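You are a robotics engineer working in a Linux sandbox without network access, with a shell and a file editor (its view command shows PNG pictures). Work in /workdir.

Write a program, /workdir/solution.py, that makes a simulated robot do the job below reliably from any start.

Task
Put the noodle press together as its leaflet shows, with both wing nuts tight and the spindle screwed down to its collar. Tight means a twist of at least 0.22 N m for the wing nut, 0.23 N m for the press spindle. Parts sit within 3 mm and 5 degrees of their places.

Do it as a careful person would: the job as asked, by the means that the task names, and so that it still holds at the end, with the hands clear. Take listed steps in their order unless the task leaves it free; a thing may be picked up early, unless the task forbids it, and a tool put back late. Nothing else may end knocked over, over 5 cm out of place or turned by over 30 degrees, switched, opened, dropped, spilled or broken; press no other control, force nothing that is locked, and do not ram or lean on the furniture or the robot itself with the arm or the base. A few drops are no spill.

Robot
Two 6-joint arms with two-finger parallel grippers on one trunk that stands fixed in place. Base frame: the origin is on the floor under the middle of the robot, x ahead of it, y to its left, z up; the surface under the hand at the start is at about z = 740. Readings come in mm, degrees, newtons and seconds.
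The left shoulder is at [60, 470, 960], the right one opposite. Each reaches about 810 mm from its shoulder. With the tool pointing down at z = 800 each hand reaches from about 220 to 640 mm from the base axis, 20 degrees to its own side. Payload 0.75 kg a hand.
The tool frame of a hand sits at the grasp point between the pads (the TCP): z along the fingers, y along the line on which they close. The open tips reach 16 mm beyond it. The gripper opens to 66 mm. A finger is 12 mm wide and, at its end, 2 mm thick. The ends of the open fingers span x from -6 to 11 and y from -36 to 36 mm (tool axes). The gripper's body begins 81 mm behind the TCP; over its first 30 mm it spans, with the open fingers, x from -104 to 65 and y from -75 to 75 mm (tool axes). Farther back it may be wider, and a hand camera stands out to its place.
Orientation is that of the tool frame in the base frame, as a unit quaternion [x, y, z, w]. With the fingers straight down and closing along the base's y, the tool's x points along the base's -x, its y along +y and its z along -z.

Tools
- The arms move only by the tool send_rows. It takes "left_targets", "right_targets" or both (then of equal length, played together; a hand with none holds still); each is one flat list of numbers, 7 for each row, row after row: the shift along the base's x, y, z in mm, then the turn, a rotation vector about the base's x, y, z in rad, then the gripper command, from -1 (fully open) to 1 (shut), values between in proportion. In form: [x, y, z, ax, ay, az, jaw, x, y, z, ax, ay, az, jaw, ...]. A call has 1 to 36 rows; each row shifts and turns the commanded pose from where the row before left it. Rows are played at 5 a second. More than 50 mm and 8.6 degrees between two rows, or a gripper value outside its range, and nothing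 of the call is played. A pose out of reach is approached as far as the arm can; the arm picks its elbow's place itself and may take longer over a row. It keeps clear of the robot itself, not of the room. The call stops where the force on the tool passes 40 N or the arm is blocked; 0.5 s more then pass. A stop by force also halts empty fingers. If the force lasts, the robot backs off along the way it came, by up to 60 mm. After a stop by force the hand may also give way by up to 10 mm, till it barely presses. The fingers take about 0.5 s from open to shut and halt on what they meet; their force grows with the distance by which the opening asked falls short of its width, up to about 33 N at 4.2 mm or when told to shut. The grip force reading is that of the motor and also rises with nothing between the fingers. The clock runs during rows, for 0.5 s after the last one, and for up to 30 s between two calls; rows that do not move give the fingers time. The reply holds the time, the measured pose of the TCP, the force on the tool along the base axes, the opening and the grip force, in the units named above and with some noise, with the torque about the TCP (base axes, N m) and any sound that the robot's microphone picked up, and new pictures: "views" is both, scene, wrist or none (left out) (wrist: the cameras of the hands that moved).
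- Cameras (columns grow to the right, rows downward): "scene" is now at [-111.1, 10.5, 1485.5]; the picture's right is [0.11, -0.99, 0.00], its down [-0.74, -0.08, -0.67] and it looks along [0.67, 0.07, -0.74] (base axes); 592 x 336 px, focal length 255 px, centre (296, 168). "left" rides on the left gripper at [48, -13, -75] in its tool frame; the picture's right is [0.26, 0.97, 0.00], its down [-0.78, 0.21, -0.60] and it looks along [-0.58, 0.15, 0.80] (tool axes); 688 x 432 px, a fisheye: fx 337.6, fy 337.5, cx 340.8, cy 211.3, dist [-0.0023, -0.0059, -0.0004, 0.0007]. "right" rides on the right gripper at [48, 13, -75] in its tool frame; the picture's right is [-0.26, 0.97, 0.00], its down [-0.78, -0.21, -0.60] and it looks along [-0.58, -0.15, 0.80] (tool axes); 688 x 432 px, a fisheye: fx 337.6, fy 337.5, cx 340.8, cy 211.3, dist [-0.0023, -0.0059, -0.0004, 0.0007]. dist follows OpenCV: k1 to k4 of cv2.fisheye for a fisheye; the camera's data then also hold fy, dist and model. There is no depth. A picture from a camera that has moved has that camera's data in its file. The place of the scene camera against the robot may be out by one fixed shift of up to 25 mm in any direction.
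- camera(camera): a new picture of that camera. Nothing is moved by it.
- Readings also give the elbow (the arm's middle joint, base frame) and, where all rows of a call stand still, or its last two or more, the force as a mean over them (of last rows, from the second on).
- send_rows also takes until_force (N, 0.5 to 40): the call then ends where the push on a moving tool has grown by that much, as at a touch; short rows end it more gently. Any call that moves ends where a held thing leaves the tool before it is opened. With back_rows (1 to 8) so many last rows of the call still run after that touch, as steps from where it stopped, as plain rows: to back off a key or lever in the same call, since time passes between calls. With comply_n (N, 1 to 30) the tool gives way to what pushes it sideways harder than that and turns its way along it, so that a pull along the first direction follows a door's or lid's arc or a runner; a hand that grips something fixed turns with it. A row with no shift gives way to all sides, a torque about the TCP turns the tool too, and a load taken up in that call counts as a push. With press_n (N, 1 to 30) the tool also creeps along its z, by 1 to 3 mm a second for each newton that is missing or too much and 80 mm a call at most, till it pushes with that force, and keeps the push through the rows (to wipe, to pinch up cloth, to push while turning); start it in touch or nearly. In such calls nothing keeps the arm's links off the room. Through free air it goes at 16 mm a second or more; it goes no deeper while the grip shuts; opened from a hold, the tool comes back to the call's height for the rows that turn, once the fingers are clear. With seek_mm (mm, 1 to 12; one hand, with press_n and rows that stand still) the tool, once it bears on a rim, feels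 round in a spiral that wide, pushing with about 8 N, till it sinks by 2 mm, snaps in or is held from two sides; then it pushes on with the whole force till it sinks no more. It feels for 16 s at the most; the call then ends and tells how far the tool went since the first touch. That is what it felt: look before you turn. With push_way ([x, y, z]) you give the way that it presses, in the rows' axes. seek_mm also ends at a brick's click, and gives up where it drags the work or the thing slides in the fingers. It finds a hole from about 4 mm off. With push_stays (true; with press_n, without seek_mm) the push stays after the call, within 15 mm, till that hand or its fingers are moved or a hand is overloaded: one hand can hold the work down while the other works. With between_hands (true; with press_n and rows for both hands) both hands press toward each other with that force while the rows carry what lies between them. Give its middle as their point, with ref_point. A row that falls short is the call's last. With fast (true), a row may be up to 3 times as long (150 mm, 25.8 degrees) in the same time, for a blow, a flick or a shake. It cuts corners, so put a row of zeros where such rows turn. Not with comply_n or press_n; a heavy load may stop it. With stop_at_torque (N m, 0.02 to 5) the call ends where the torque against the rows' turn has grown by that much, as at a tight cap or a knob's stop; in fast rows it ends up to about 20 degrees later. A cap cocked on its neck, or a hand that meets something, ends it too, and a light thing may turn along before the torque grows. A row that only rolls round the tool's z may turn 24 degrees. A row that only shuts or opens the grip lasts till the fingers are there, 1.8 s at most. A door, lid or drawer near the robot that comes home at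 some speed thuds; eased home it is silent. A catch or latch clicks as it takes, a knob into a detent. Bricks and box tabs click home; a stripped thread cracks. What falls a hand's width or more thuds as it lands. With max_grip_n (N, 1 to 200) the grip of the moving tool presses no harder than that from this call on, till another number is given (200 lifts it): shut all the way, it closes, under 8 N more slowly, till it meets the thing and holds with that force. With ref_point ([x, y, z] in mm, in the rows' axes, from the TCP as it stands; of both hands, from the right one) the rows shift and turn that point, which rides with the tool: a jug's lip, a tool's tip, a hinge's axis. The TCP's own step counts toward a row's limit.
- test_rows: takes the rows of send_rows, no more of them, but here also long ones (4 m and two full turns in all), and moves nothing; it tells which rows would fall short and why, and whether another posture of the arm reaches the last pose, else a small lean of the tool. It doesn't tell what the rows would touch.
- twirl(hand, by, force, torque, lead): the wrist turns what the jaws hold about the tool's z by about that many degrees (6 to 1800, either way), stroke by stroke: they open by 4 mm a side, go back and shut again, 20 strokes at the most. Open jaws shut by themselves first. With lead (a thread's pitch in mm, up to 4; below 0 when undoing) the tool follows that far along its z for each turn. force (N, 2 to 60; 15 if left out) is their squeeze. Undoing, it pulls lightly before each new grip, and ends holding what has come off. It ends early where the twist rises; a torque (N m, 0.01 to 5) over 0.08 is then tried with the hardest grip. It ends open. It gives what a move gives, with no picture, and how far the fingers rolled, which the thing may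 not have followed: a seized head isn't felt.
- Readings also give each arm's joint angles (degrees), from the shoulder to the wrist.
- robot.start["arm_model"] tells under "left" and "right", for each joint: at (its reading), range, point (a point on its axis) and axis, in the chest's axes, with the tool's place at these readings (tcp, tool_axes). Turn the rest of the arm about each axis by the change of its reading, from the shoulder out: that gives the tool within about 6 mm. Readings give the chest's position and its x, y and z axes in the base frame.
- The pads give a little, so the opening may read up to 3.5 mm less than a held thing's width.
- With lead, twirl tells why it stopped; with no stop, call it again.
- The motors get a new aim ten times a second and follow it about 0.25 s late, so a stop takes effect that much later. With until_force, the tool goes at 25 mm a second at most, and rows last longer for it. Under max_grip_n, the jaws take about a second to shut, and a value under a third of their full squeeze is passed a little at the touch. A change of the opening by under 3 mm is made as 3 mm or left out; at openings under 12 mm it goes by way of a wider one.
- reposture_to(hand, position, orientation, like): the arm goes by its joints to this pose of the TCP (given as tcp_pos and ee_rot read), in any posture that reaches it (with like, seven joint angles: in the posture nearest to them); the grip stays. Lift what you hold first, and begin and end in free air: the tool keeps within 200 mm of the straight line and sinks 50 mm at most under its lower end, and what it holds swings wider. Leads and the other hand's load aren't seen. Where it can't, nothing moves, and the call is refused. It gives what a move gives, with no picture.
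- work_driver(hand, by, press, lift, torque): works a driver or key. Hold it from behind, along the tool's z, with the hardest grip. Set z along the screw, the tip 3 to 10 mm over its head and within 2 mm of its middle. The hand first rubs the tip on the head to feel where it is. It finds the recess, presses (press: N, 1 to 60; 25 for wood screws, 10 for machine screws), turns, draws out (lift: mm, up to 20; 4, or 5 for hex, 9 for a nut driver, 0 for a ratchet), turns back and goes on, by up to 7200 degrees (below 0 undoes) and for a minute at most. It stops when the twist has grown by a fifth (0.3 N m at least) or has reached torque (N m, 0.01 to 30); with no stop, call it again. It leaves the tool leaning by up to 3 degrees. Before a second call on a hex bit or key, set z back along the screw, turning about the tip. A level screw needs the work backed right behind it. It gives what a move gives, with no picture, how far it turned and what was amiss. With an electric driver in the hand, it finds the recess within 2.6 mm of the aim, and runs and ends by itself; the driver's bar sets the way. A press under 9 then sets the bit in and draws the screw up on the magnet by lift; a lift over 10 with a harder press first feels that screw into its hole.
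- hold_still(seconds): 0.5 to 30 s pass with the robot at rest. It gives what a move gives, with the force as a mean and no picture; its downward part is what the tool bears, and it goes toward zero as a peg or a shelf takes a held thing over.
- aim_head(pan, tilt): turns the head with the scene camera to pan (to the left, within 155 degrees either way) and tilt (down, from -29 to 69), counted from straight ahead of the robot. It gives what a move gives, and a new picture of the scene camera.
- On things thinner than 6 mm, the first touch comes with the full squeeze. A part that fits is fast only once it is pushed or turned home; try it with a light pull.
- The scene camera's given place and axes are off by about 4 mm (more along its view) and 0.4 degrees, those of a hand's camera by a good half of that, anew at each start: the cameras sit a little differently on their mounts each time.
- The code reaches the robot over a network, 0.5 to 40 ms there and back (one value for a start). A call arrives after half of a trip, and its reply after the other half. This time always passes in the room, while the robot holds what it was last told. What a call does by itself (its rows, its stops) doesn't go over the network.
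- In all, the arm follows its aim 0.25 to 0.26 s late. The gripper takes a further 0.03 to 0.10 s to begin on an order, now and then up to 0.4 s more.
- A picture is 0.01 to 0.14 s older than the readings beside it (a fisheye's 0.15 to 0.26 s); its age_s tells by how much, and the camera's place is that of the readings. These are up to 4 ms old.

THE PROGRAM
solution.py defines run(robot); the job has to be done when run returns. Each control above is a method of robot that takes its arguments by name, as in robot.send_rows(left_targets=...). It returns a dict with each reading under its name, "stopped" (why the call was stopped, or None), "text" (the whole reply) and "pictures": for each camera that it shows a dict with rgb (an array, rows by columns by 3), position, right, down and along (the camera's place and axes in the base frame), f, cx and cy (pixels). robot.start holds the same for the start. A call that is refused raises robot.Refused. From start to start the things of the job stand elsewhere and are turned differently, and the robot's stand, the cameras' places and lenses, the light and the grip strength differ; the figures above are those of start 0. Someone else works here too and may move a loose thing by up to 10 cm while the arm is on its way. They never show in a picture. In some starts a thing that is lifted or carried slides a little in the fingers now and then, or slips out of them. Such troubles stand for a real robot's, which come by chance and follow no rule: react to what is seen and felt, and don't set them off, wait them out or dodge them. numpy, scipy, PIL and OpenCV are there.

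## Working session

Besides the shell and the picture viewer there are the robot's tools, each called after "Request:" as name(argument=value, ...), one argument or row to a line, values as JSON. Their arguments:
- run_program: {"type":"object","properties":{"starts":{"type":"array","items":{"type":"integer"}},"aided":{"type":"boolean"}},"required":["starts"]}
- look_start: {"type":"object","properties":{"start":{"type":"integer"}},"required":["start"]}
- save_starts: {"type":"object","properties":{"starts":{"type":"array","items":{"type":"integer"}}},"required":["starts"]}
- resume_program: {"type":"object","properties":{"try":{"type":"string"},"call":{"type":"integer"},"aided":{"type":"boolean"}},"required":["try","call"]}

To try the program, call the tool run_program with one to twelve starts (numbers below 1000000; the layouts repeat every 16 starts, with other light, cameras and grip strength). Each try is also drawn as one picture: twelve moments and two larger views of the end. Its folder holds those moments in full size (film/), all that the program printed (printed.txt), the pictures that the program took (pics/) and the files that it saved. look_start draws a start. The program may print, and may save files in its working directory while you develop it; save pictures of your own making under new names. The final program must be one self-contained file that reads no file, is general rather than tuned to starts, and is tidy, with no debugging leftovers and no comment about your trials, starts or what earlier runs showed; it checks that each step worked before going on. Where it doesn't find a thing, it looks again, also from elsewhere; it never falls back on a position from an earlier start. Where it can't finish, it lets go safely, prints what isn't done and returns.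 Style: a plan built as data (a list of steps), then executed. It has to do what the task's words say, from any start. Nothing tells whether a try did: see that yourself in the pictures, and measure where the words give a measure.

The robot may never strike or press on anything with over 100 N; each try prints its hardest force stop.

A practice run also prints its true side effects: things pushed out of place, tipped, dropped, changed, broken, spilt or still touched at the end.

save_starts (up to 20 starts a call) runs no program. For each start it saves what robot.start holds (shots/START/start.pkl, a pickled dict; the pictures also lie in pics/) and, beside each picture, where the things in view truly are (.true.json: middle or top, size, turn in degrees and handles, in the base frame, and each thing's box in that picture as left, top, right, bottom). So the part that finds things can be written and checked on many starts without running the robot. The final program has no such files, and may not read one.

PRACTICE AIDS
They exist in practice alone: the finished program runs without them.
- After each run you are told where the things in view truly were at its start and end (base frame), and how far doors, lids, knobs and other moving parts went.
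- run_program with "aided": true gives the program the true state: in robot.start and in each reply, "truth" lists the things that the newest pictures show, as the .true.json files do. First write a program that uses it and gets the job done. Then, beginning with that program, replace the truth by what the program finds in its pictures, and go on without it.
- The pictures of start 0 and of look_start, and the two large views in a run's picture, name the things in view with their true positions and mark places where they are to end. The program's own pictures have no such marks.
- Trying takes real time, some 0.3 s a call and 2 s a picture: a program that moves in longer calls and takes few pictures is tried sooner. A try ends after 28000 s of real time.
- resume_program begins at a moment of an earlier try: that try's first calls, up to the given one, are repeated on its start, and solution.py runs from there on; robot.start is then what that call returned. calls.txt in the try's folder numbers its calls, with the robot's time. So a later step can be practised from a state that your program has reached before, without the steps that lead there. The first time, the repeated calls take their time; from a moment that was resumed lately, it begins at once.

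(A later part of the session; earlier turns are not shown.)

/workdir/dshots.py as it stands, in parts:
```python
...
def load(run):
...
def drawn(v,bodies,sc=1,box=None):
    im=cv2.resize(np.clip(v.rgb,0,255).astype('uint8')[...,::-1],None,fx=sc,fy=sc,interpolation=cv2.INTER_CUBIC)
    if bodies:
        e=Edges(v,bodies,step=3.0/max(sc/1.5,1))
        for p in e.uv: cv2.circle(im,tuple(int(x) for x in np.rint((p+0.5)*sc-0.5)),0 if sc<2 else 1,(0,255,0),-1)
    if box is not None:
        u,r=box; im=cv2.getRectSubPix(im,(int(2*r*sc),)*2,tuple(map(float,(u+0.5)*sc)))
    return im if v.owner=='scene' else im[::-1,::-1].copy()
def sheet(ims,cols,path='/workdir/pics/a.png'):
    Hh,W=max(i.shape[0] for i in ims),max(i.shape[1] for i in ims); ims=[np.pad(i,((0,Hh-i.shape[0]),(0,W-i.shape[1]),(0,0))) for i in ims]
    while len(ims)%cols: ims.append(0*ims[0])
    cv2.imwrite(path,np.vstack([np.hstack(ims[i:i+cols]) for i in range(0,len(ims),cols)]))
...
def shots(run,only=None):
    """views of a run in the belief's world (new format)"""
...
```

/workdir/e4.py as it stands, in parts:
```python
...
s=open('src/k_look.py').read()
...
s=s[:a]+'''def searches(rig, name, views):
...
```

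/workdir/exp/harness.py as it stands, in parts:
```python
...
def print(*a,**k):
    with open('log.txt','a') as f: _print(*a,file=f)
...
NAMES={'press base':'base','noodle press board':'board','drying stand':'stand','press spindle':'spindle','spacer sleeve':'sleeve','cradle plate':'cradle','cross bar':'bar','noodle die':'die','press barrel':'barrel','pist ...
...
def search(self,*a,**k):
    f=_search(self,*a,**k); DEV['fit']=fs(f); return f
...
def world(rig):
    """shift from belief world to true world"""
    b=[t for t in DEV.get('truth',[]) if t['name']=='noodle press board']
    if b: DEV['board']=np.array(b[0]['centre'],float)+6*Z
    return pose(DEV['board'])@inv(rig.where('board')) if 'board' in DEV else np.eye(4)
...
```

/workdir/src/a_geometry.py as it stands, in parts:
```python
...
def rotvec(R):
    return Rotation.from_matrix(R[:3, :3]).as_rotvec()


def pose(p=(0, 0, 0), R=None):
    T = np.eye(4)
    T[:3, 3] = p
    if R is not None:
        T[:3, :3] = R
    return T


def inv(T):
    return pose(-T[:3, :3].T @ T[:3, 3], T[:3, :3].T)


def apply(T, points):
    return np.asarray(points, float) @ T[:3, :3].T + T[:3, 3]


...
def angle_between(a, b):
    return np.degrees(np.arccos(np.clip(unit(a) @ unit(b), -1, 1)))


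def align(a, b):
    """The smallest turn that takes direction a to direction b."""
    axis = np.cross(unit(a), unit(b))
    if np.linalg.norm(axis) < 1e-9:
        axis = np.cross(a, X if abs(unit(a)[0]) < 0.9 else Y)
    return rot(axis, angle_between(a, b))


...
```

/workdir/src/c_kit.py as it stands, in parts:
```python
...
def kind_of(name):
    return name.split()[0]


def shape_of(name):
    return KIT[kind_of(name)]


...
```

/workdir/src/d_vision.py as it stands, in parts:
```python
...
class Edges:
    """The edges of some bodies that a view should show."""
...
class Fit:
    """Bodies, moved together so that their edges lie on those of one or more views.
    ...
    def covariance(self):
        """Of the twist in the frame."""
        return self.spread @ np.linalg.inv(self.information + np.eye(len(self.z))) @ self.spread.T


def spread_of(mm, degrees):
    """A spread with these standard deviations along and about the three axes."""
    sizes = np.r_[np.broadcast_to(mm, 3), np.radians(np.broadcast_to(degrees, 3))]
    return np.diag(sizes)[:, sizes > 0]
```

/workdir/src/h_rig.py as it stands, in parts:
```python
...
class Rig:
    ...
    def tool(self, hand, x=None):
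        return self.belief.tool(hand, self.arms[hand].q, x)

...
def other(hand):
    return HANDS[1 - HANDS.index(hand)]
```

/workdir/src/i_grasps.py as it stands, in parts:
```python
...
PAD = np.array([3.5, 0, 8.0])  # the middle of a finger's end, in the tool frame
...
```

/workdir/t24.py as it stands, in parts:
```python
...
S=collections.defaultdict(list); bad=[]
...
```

```bash
cd /workdir && cat > t26.py <<'E'
exec(open('dshots.py').read())
ims=[]
for run,n,name in (('050_start87',198,'cradle'),('043_start66',70,'cradle'),('043_start70',290,'bar'),('043_start70',294,'bar')):
    v=shots(run,[n])[n]; s=[s for s in pickle.load(open('runs/%s/shots.pkl'%run,'rb')) if s['n']==n][0]; tool=s['arms'][other(v.owner) if n!=290 else v.owner][0][1]
    oth=[(shape_of(m),T) for m,T in v.things.items() if m!=name]
    f=Fit([v],[(shape_of(name),v.things[name])],tool@pose(PAD),spread_of((4,3,4),(3,10,3)),oth).search()
    print(n,f.share,f.z*[4,3,4,3,10,3],np.sqrt(np.diag(f.covariance()))*[1,1,1,57,57,57], 'tilt',np.degrees(rotvec(inv(v.things['base'])@f.pose)),np.degrees(rotvec(inv(v.things['base'])@v.things[name])))
    ims.append(cv2.resize(drawn(v,oth+[(shape_of(name),f.pose if n!=290 else v.things[name])],2),None,fx=.6,fy=.6,interpolation=cv2.INTER_AREA))
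sheet(ims,2)
E
python3 t26.py; sed -n '/PLAN cradle/,/lower/p' runs/043_start66/log.txt | cut -c1-150 | head -24;  sed -n '/PLAN bar/,/lower/p' runs/043_start70/log.txt | cut -c1-150 | head -34
```

```text
198 0.6774317762274391 [-6.3 -1.7  8.8  0.8 -2.9  0.3] [0.3 1.  0.1 0.3 0.  0.6] tilt [ 8.7  0.6 -2.2] [11.6 -0.2 -2.3]
70 0.865313757344684 [-4.  -6.7  0.1 -4.3 -1.9 -2.1] [1.3 1.4 0.4 0.5 0.2 1.5] tilt [  -6.6    2.4 -179.1] [ -0.7   0.6 179.9]
290 0.7588881281182809 [-0.4 -0.1  0.7  0.1 -0.   0. ] [0.1 0.9 0.1 0.8 0.  0.4] tilt [ 8.3 -0.2  0. ] [ 8.3 -0.2  0.1]
294 0.9253619566144018 [-6.   3.3 -4.3 -0.3 -7.9 -0.7] [2.3 1.5 3.3 1.1 0.1 0.8] tilt [0.4 0.2 0.8] [ 8.3 -0.3  0.2]
    plan_carry PLAN cradle l 1.4 fall20 pt[28  0 12] w7 take 15/-90 put 15/90 
 #35 look left | base 0.69/40 z0.5 | board 0.23/5 z0.8 NO | cradle 0.80/348 z0.6 at[341 290 759] t0 err[-1.  -0.1  0.1] y-90 t0
 #37 look left | base 0.53/14 z0.4 NO | board 0.47/5 z1.0 NO | cradle 0.68/357 z0.8 at[341 290 759] t0 err[-1.  -0.   0.1] y-90 t0
    settle 1.2|5 1.5|-1 0.6|1
    take width 6.1 grip off [-1.   0.  -2.9] [ 0.  -0.3  0. ] 
 #47 look left | base 0.47/14 z0.5 NO | cradle 0.48/156 z0.6 at[452  40 986] t1 err[ 2.5 -1.1 -1.1] y90 t0
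 #49 look right | base 0.52/215 z0.8 | cradle 0.75/268 z2.1 at[451  40 985] t0 err[ 0.8 -0.9 -1.9] y90 t0
 #53 look right | base 0.61/267 z0.7 | cradle 0.66/209 z0.8 at[451  40 985] t0 err[ 0.8 -0.8 -0.9] y90 t0
 #55 look right | base 0.62/279 z0.7 | cradle 0.67/199 z0.4 at[451  40 985] t0 err[ 0.9 -0.8 -1. ] y90 t0
    settle 6.3|11 0.9|-2 1.0|0 1.3|0 0.8|-1
 #60 look right | base 0.62/280 z0.5 | cradle 0.77/148 z0.9 at[458  40 974] t0 err[ 0.9 -1.  -1.4] y90 t0
    settle 0.9|-1 1.3|1 1.6|-1 0.6|1
 #64 look right | base 0.63/285 z0.5 | cradle 0.83/309 z1.1 at[457  40 975] t0 err[ 1.3 -1.  -1.3] y90 t0
    settle 0.6|1
 #65 look right | base 0.63/283 z0.5 | cradle 0.82/306 z0.6 at[457  40 975] t0 err[ 1.5 -0.9 -1.3] y90 t0
    line_up [ -0.4  -0.8 140.7] [-0.   0.2  0.3] doubt 0.89 
 #67 look right | base 0.66/279 z0.4 | cradle 0.74/137 z1.0 at[457  38 965] t1 err[ 1.2 -1.9 -1.9] y90 t0
    enter True feel=False off [ -0.2   1.3 131.1] [ 0.5  0.3 -0.3] 
      glide to 188 [  0.1  -0.9 191.4] [ -0.6   0.5 179.8] F[ 2. -2.  1.]
      glide to 185 [  0.3  -1.  189.2] [ -0.7   0.7 179.8] F[ 2. -1.  1.]
 #70 look right | base 0.61/253 z0.4 | cradle 0.78/271 z6.3 NO at[457  38 948] t1 err[ 1.3 -1.7 -1.8] y90 t2
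      stir (3, 2, 0.1) [  0.1   0.2 189.2] [ -1.1   0.1 180. ] F[ 8. -8. -3.]
      glide to 183 [  0.6  -0.2 188.6] [   0.9   -0.5 -179.8] F[ 0. -1.  2.]
 #73 look right | base 0.61/251 z0.4 | cradle 0.80/274 z5.8 NO at[458  39 948] t1 err[ 1.6 -0.8 -1.5] y90 t2
    plan_carry PLAN barrel l 0.5 fall0 pt[ 0  0 63] w49 take 60/120 put 60/165 
 #128 look left | base 0.74/53 z0.4 | board 0.71/54 z1.0 | barrel 0.66/207 z0.9 at[524 346 778] t0 err[0.1 1.9 0.6] y110 t0
 #130 look left | base 0.54/52 z0.1 | board 0.77/52 z1.1 | barrel 0.70/254 z1.0 at[524 346 777] t0 err[0.1 2.1 0.4] y110 t0
    settle 0.6|6 0.8|-0
    take width 47.6 grip off [-0.6  0.  -0.5] [0. 0. 0.] 
 #138 look left | base 0.53/67 z0.7 | barrel 0.61/235 z0.6 at[509 -58 919] t1 err[-0.5  0.9 -1.1] y155 t0 | die 0.60/117 z0.2 at[507 -60 845] t0 err[-
 #140 look right | base 0.70/244 z1.1 | barrel 0.67/79 z0.7 at[508 -58 919] t0 err[ 0.5  0.6 -0.8] y155 t0 | die 0.47/98 z1.7 at[507 -60 844] t0 err[ 
    settle 2.2|18 2.2|3 0.9|-1 2.0|-5 1.7|4
 #145 look right | base 0.67/240 z0.5 | barrel 0.60/70 z0.4 at[508 -62 905] t1 err[ 0.   0.2 -0.6] y155 t0 | die 0.45/75 z0.6 at[507 -60 844] t0 err[ 
    settle 1.9|4 1.5|0 0.4|0
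 #148 look right | base 0.71/226 z0.5 | barrel 0.56/68 z0.7 at[507 -60 902] t0 err[-0.3  0.2 -0.4] y155 t0 | die 0.46/73 z0.5 at[507 -60 844] t0 err[-
    line_up [-0.2  0.  20.6] [ 0.1  0.  -0.2] doubt 0.70 
 #150 look right | base 0.71/233 z0.4 | barrel 0.62/62 z0.4 at[508 -59 887] t0 err[-0.2  0.  -0.3] y156 t0 | die 0.38/51 z0.3 at[507 -60 844] t0 err[ 
    enter True feel=False off [-1.2  1.   5.7] [0.3 0.1 0.4] 
      glide to 88 [ 0.7  0.3 90.9] [   0.2   -0.3 -104.7] F[-0. -0.  1.]
    lower [-0.8  0.8 -0.6] [0.3 0.  0.3] 
    plan_carry PLAN bar l 1.1 fall0 pt[ 0 30 12] w32 take 55/90 put 55/90 
 #281 look left | base 0.55/89 z0.5 | board 0.68/46 z0.8 | bar 0.82/144 z1.5 at[482 191 759] t0 err[ 0.1  0.8 -0.6] y-90 t0
 #283 look left | base 0.48/70 z0.3 | board 0.69/35 z0.9 | bar 0.72/206 z0.9 at[482 191 759] t0 err[ 0.1  0.7 -0.6] y-90 t0
    settle 0.2|5 0.7|0
    take width 31.7 grip off [-1.3  0.  -1.5] [ 0. -0.  0.] 
 #290 look left | base 0.24/7 z1.2 NO | bar 0.76/201 z5.0 at[502 -59 978] t8 err[ -0.3  -0.  -13. ] y-90 t0
 #292 look right | base 0.64/75 z0.5 | bar 0.04/11 z1.4 NO at[502 -59 978] t8 err[ -0.1   0.  -13. ] y-90 t1
 #294 look right | base 0.64/78 z0.3 | bar 0.04/12 z1.0 NO at[502 -59 978] t8 err[ -0.1   0.  -13. ] y-90 t1
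 #296 look right | base 0.64/82 z0.4 | bar 0.04/13 z0.5 NO at[502 -59 978] t8 err[ -0.1   0.  -13. ] y-90 t1
    settle 5.7|8 1.2|-5 2.4|6 0.7|-3 1.4|2
 #301 look right | base 0.60/87 z0.4 | bar 0.03/10 z0.1 NO at[509 -60 977] t0 err[ -0.3  -2.1 -12.9] y-90 t8
    settle 1.3|2 0.8|-2 1.3|2 1.2|-1 1.2|3
 #306 look right | base 0.61/90 z0.2 | bar 0.03/10 z0.4 NO at[507 -61 978] t0 err[  0.   -1.4 -12.2] y-90 t8
    settle 1.2|3 1.1|-3 0.6|-5 0.2|7 1.6|-5
 #311 look right | base 0.66/88 z0.2 | bar 0.02/5 z1.1 NO at[505 -60 970] t1 err[  0.2  -1.1 -12.9] y-91 t7
    line_up [-2.1  0.  31.1] [ 0.4  0.5 -0.5] doubt 1.34 
 #313 look right | base 0.67/85 z0.2 | bar 0.60/181 z7.4 NO at[509 -61 966] t0 err[ -0.3  -1.4 -12.3] y-90 t7
    enter True feel=False off [ 1.5 -1.3 26.7] [-0.2 -0.   0.3] 
```

View /workdir/pics/a.png

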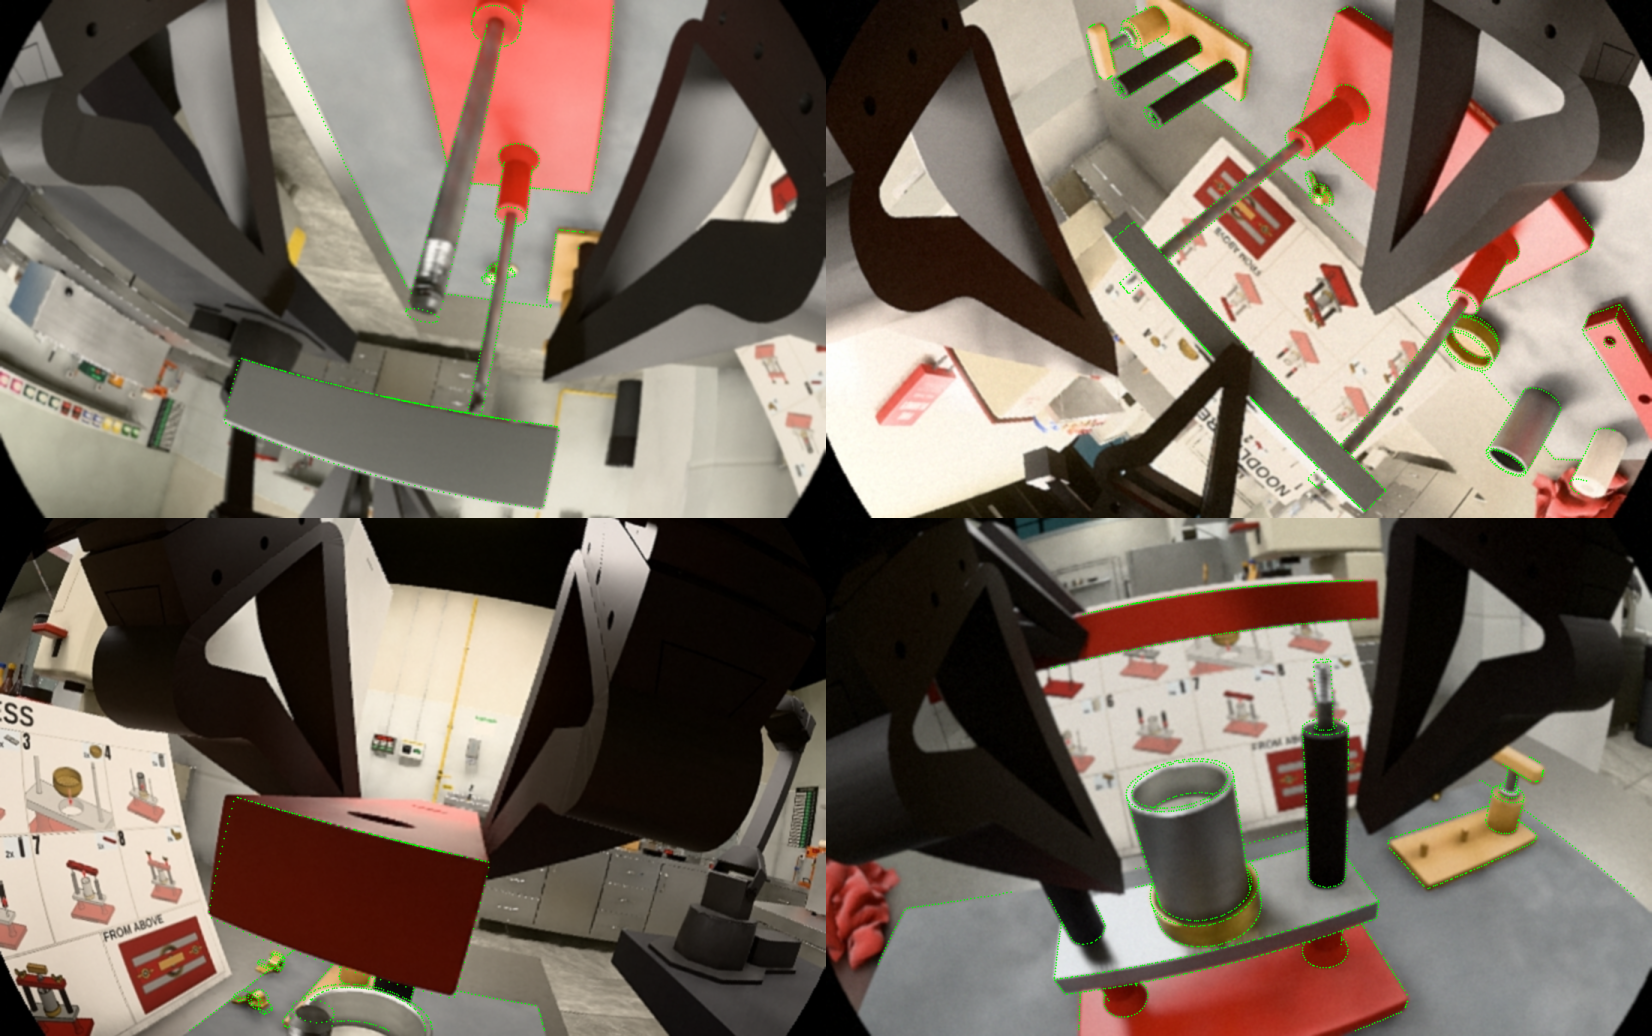

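```bash
cd /workdir && head -22 src/a_geometry.py && cat > t27.py <<'E'
"""refit held parts from a level start, with and without shared weights"""
import sys,io,contextlib
sys.argv=['x','39']
with contextlib.redirect_stdout(io.StringIO()): exec(open('t24.py').read())
CASES=collections.defaultdict(list)
for k,v in S.items():
    for x in v:
        if x[6][:3] in('039','040','043','050') and (k[1] or x[3] or x[7]%2): CASES[x[6]].append((x[7],k[0],k[1],x))
exec(open('dshots.py').read())
from scipy.spatial.distance import cdist
_init=Edges.__init__; MODE=[0]
def init(self,view,bodies,others=(),step=3.0):
    _init(self,view,bodies,others,step)
    if MODE[0]: self.weight=self.weight/np.maximum(1-cdist(self.uv,self.uv)/step,0).sum(1)
Edges.__init__=init
out=[]
for run,cs in CASES.items():
    V=shots(run,[c[0] for c in cs]); SS={s['n']:s for s in pickle.load(open('runs/%s/shots.pkl'%run,'rb'))}
    for n,kind,own,x in cs[:70]:
        if n not in V: continue
        v=V[n]; tool=SS[n]['arms'][v.owner if own else other(v.owner)][0][1]
        names=[m for m in v.things if kind_of(m)==kind]
        if not names: continue
        name=min(names,key=lambda m:np.linalg.norm(v.things[m][:3,3]-tool[:3,3])); T=v.things[name]; sh=shape_of(name)
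        c=apply(v.world@T,sh.centre); L=sorted([t for t in v.truth if NAMES.get(t['name'])==kind],key=lambda t:np.linalg.norm(c-t['centre']))
        if not L or L[0]['tilt']>2: continue
        R=align(T[:3,2],Z)@T[:3,:3]; cc=apply(inv(v.world),np.array(L[0]['centre'],float)); T0=pose(cc-R@sh.centre,R)
        row=[]
        for MODE[0] in (0,1):
            f=Fit([v],[(sh,T0)],tool@pose(PAD),spread_of((2,1,2),(2,4.5,2)) if own else spread_of((3,3,3),(2,6,2)),[(shape_of(m),T) for m,T in v.things.items() if m!=name]).search()
            row.append((f.share,f.support,abs(angle_between(f.pose[:3,2],Z)-L[0]['tilt']),np.linalg.norm(apply(f.pose,sh.centre)-cc)))
        out.append((kind,own,run,n,row))
pickle.dump(out,open('/tmp/t27.pkl','wb'))
for key in sorted({o[:2] for o in out}):
    a=np.array([o[4] for o in out if o[:2]==key])
    print(key,len(a),*['| sh %.2f %.2f sup %.0f %.0f dt %.1f >4:%d e %.1f >5:%d'%(*np.percentile(a[:,m,0],[10,50]),*np.percentile(a[:,m,1],[10,50]),a[:,m,2].mean(),(a[:,m,2]>4).sum(),a[:,m,3].mean(),(a[:,m,3]>5).sum()) for m in (0,1)])
E
time python3 t27.py
```

```text
from contextlib import suppress
from functools import cached_property, partial
from itertools import islice, product

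import cv2
import numpy as np
from scipy.spatial import ConvexHull, cKDTree
from scipy.spatial.transform import Rotation

# ------------------------------------------------------------------ geometry
# Lengths are in mm. A pose is a 4 x 4 matrix.
X, Y, Z = np.eye(3)


def unit(v):
    v = np.asarray(v, float)
    return v / np.maximum(np.linalg.norm(v, axis=-1, keepdims=True), 1e-12)


def rot(axis, degrees):
    return Rotation.from_rotvec(unit(axis) * np.radians(degrees)).as_matrix()

('bar', False) 46 | sh 0.63 0.77 sup 107 151 dt 1.1 >4:3 e 4.6 >5:9 | sh 0.64 0.75 sup 62 112 dt 0.9 >4:2 e 3.8 >5:6
('bar', True) 17 | sh 0.51 0.67 sup 157 249 dt 1.2 >4:2 e 2.7 >5:2 | sh 0.53 0.67 sup 119 215 dt 1.2 >4:2 e 2.7 >5:2
('barrel', False) 31 | sh 0.54 0.65 sup 46 75 dt 0.8 >4:0 e 3.3 >5:5 | sh 0.55 0.65 sup 36 57 dt 0.7 >4:1 e 3.0 >5:4
('barrel', True) 19 | sh 0.39 0.45 sup 141 167 dt 0.7 >4:0 e 2.0 >5:0 | sh 0.40 0.46 sup 138 157 dt 0.7 >4:0 e 2.0 >5:0
('cradle', False) 88 | sh 0.65 0.73 sup 139 248 dt 1.8 >4:10 e 4.7 >5:39 | sh 0.62 0.71 sup 65 154 dt 1.2 >4:6 e 4.2 >5:29
('cradle', True) 29 | sh 0.37 0.51 sup 132 158 dt 1.2 >4:2 e 2.5 >5:1 | sh 0.36 0.49 sup 122 146 dt 0.8 >4:1 e 2.5 >5:1
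('die', False) 63 | sh 0.31 0.51 sup 27 54 dt 1.5 >4:3 e 4.5 >5:20 | sh 0.30 0.50 sup 21 43 dt 1.3 >4:3 e 4.3 >5:19
('die', True) 57 | sh 0.40 0.52 sup 110 150 dt 0.6 >4:0 e 1.9 >5:0 | sh 0.41 0.52 sup 100 111 dt 0.6 >4:0 e 1.9 >5:0
('nut', False) 82 | sh 0.00 0.46 sup 0 24 dt 1.2 >4:1 e 1.5 >5:4 | sh 0.00 0.46 sup 0 20 dt 1.1 >4:2 e 1.3 >5:1
('nut', True) 27 | sh 0.40 0.46 sup 83 100 dt 0.7 >4:0 e 1.9 >5:0 | sh 0.40 0.45 sup 58 73 dt 0.6 >4:0 e 1.7 >5:0
('piston', False) 36 | sh 0.40 0.64 sup 34 63 dt 0.6 >4:0 e 3.1 >5:6 | sh 0.39 0.62 sup 26 50 dt 0.6 >4:0 e 3.1 >5:6
('piston', True) 20 | sh 0.47 0.57 sup 63 81 dt 1.5 >4:2 e 2.9 >5:0 | sh 0.48 0.57 sup 53 68 dt 1.3 >4:1 e 2.9 >5:0
('sleeve', False) 76 | sh 0.66 0.82 sup 59 82 dt 0.7 >4:0 e 3.9 >5:15 | sh 0.61 0.81 sup 47 69 dt 0.7 >4:0 e 3.5 >5:13
('sleeve', True) 40 | sh 0.39 0.51 sup 47 79 dt 0.7 >4:2 e 1.5 >5:0 | sh 0.35 0.50 sup 43 69 dt 0.6 >4:0 e 1.4 >5:0
('spindle', False) 27 | sh 0.30 0.43 sup 28 52 dt 0.8 >4:0 e 2.0 >5:1 | sh 0.31 0.44 sup 22 41 dt 0.6 >4:0 e 1.8 >5:2
('spindle', True) 16 | sh 0.44 0.51 sup 53 66 dt 0.6 >4:0 e 1.7 >5:0 | sh 0.42 0.52 sup 35 49 dt 0.6 >4:0 e 1.5 >5:0
real	1m38.826s
user	2m55.568s
sys	0m2.331s
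```

```bash
cd /workdir && grep -n "support\b\|merit\|\.expected\|\.share" src/*.py | grep -v "self.support\b.*base\|^src/d_vision" | cut -c1-210; cat src/k_look.py | sed -n '1,125p'
```

```text
src/h_rig.py:314:            return fit if fit.share > 0.5 else None
src/h_rig.py:331:            view.missing[name] = fit.expected > 80 and fit.share < 0.2
src/h_rig.py:332:            return fit if fit.support > needed and fit.share > 0.27 and fit.z @ fit.z < 25 else None
src/j_search.py:23:def merit(fit):
src/j_search.py:24:    return fit.support - 0.3 * fit.expected
src/j_search.py:80:            if fit.share > 0.25 and np.mean(gaps_to(others, apply(fit.pose, shape.inner[:200])) < 1) < 0.5:
src/j_search.py:82:    return sorted(fits, key=merit, reverse=True)
src/k_look.py:112:        if fits and fits[0].share > 0.42:
src/k_look.py:148:    if fits[0].share < 0.55 or name not in rig.belief.anchors:
src/k_look.py:152:        lay(rig, name, max(fits, key=merit).pose)
src/k_look.py:175:    if kind_of(name) == "nut" and min(gaps, default=np.inf) < 3 and (fit.support < 100 or min(gaps) < -5):
src/k_look.py:177:    return fit.support > 20 and fit.share > (0.27 if telling else 0.38) and fit.fill() > max(0.45, 1.65 - 2.5 * fit.share - 0.3 * telling)
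src/k_look.py:203:            if len(tried) < most and all(np.linalg.norm(point - place) > 30 or merit(fit) > worth + 15 for place, worth in tried):
src/k_look.py:204:                tried.append((point, merit(fit)))
src/k_move.py:177:        off = apply(inv(base) @ self.rig.where(self.support, x), shape_of(self.support).centre) * [1, 1, 0]
src/k_move.py:310:        best = max((fit_near(views, shape, shifted(seat @ spin, rise * Z), spread, others) for rise in rises for spin in turned), key=merit)
src/k_move.py:311:        if best.share > how.shows and merit(best) > 2 and accept_if_seated(rig, name, best.pose):
src/k_move.py:313:    if best.share > how.shows + 0.06 and merit(best) > 10:


# ------------------------------------------------------- looking with a hand
def rest_posture(hand):
    return np.radians([-10 if hand == "left" else 10, -25, 115, 0, 80, 0])


def park(rig, hand):
    if np.linalg.norm((rig.arms[hand].q - rest_posture(hand)) * LEVERS) > 60:
        rig.travel(hand, rest_posture(hand))


def call_nearer_hand(rig, point):
    """The hand that is nearer to a point; the other one gets out of the way."""
    hand = min(HANDS, key=lambda hand: np.linalg.norm(point - shoulder(hand)))
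    park(rig, other(hand))
    return hand


def go(rig, hand, tool, onward=(), speed=40.0):
    """Takes a hand to a pose. First the other arm makes way, if it is near that pose or the onward ones."""
    postures = rig.belief.joints(hand, np.array([tool, *onward]))
    if rig.clearance(hand, bodies=rig.arm_bodies(other(hand)))(postures).min() < ROOMY:
        park(rig, other(hand))
    try:
        rig.travel(hand, postures[0], speed)
    except Blocked:
        park(rig, other(hand))
        rig.travel(hand, postures[0], speed)


def vantage(rig, hand, point, elevation, distance, across=None, but=(), reach=15, avoid=()):
    """A posture in which a hand's camera has a free view of all within reach of a point, and of as much of the base as it can.

    If it can be, the view is across a given direction. The hand keeps clear of the bodies to avoid.
    """
    arm = rig.arms[hand]
    grid = np.meshgrid(np.arange(0, 360, 20), np.minimum(elevation + np.array([-10, 0, 12, 25]), 88),
                       distance * np.array([1, 1.25, 1.6, 2.1]), [18, 36, 54], np.arange(0, 360, 30))
    azimuth, up, far, aim, roll = (g.ravel() for g in grid)
    R = Rotation.from_euler("ZYZ", np.c_[azimuth, -90 - up, roll], degrees=True).as_matrix()
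    eyes = point - far[:, None] * R[:, :, 2]
    tools = np.tile(np.eye(4), (len(R), 1, 1))
    tools[:, :3, :3] = R @ turns(1, np.radians(aim))
    tools[:, :3, 3] = eyes - tools[:, :3, :3] @ arm.mounts[0][:3, 3]
    q = rig.belief.joints(hand, tools)
    cost = strain(q) + 2 * np.log(far / distance) + ((up - elevation) / 25) ** 2 + np.linalg.norm((q - arm.q) * LEVERS, axis=1) / 1500
    if across is not None:
        cost += 2.5 * (unit(R[:, :2, 2]) @ unit(across[:2])) ** 2
    order = np.argsort(cost)[:min(2000, np.isfinite(cost).sum())]
    order = order[rig.clearance(hand, FULL_OPENING, rig.obstacles(hand) + list(avoid))(q[order]) > ROOMY - 1]
    if not len(order):
        raise Setback("there is no place to look from")
    for shape, T in rig.arm_bodies(other(hand)) + rig.keep_out + rig.bodies(["base", "board", *but]):
        for offset in 8 * spins(4)[:, :3, 0]:
            depth = shape.cast(apply(inv(T), point + offset), unit(eyes[order] - point) @ T[:3, :3], 2.0)[0]
            cost[order] += 0.6 * (depth < far[order])
    ring = spins(8)[:, :3, 0]
    around = point + np.vstack([reach * ring, 0.5 * reach * ring[::2], 15 * Z, -15 * Z])
    marks = apply(rig.where("base"), [(x, y, 18) for x in (-60, 60) for y in (-105, 0, 105)] + [(0, y, z) for y in (-ROD, ROD) for z in (70, 200)])
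    shown = arm.sees(np.einsum("nkj,nji->nki", np.vstack([around, marks]) - tools[order, None, :3, 3], tools[order, :3, :3]))
    cost[order] -= 0.25 * shown[:, :len(around)].sum(1) + 0.12 * shown[:, len(around):].sum(1)
    return q[order[cost[order].argmin()]]


def look_from(rig, hand, posture, *names):
    rig.arms[hand].opening = FULL_OPENING
    rig.travel(hand, posture)
    return rig.look(hand, *names)


def views_of(rig, name, point, elevation, distance, avoid=()):
    """Views of a place where a part may be, each from across the one before."""
    hand, across = call_nearer_hand(rig, point), None
    while True:
        view = look_from(rig, hand, vantage(rig, hand, point, elevation, distance, across, [name], shape_of(name).radius, avoid), "board")
        across = point - view.pose[:3, 3]
        yield view


def overlook(rig, points):
    """Views from high over some points, and the scene camera's."""
    views = []
    for point in points:
        hand = call_nearer_hand(rig, point)
        views.append(look_from(rig, hand, vantage(rig, hand, point, 78, 320, reach=140), "board"))
    park(rig, hand)
    return views + [rig.look("scene", "board")]


# -------------------------------------------------------- finding the parts
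def look_at_base(rig, hand):
    """Corrects the belief about an arm and the base by each other."""
    point = apply(rig.where("base"), 40 * Z)
    park(rig, other(hand))
    for elevation in (60, 40, 80):
        view = look_from(rig, hand, vantage(rig, hand, point, elevation, 330, reach=120), "board")
        if view.found["base"]:
            return view
    raise Setback("the %s hand doesn't see the base" % hand)


def find_press(rig):
    """Finds the base, which stands in the middle of the board, and calibrates all cameras on it."""
    rig.keep_out = [(block((180, -600, 640), (1200, 600, BOARD_TOP + 205)), np.eye(4))]
    for hand in HANDS:
        park(rig, hand)
    ahead = BOARD_TOP, lambda p: np.where(np.all(np.abs(p[:, :2] - (480, 0)) < (270, 450), 1), BOARD_TOP, np.nan)
    for pan in (0, 25, -25):
        view = rig.picture("scene", rig.call("aim_head", pan=pan, tilt=48))
        fits = hunt([view], "base", [ahead], [])
        if fits and fits[0].share > 0.42:
            break
    else:
        raise Setback("the base of the press doesn't show")
    middle = pose((*fits[0].pose[:2, 3], BOARD_TOP), rot(Z, wrap(yaw_of(fits[0].pose[:3, 0]), 180)))
    rig.belief.put("board", None, middle, spread_of((25, 25, 0), (0, 0, 1.5)))
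    rig.belief.put("base", "board", np.eye(4), spread_of((1, 1, 0), (0, 0, 0.2)))
    rig.see(view, "base")
    rig.keep_out = keep_out_zones(rig)
    for hand in HANDS:
        rig.gauge(look_at_base(rig, hand))
    rig.belief.fix("board")
    rig.keep_out = keep_out_zones(rig)
```

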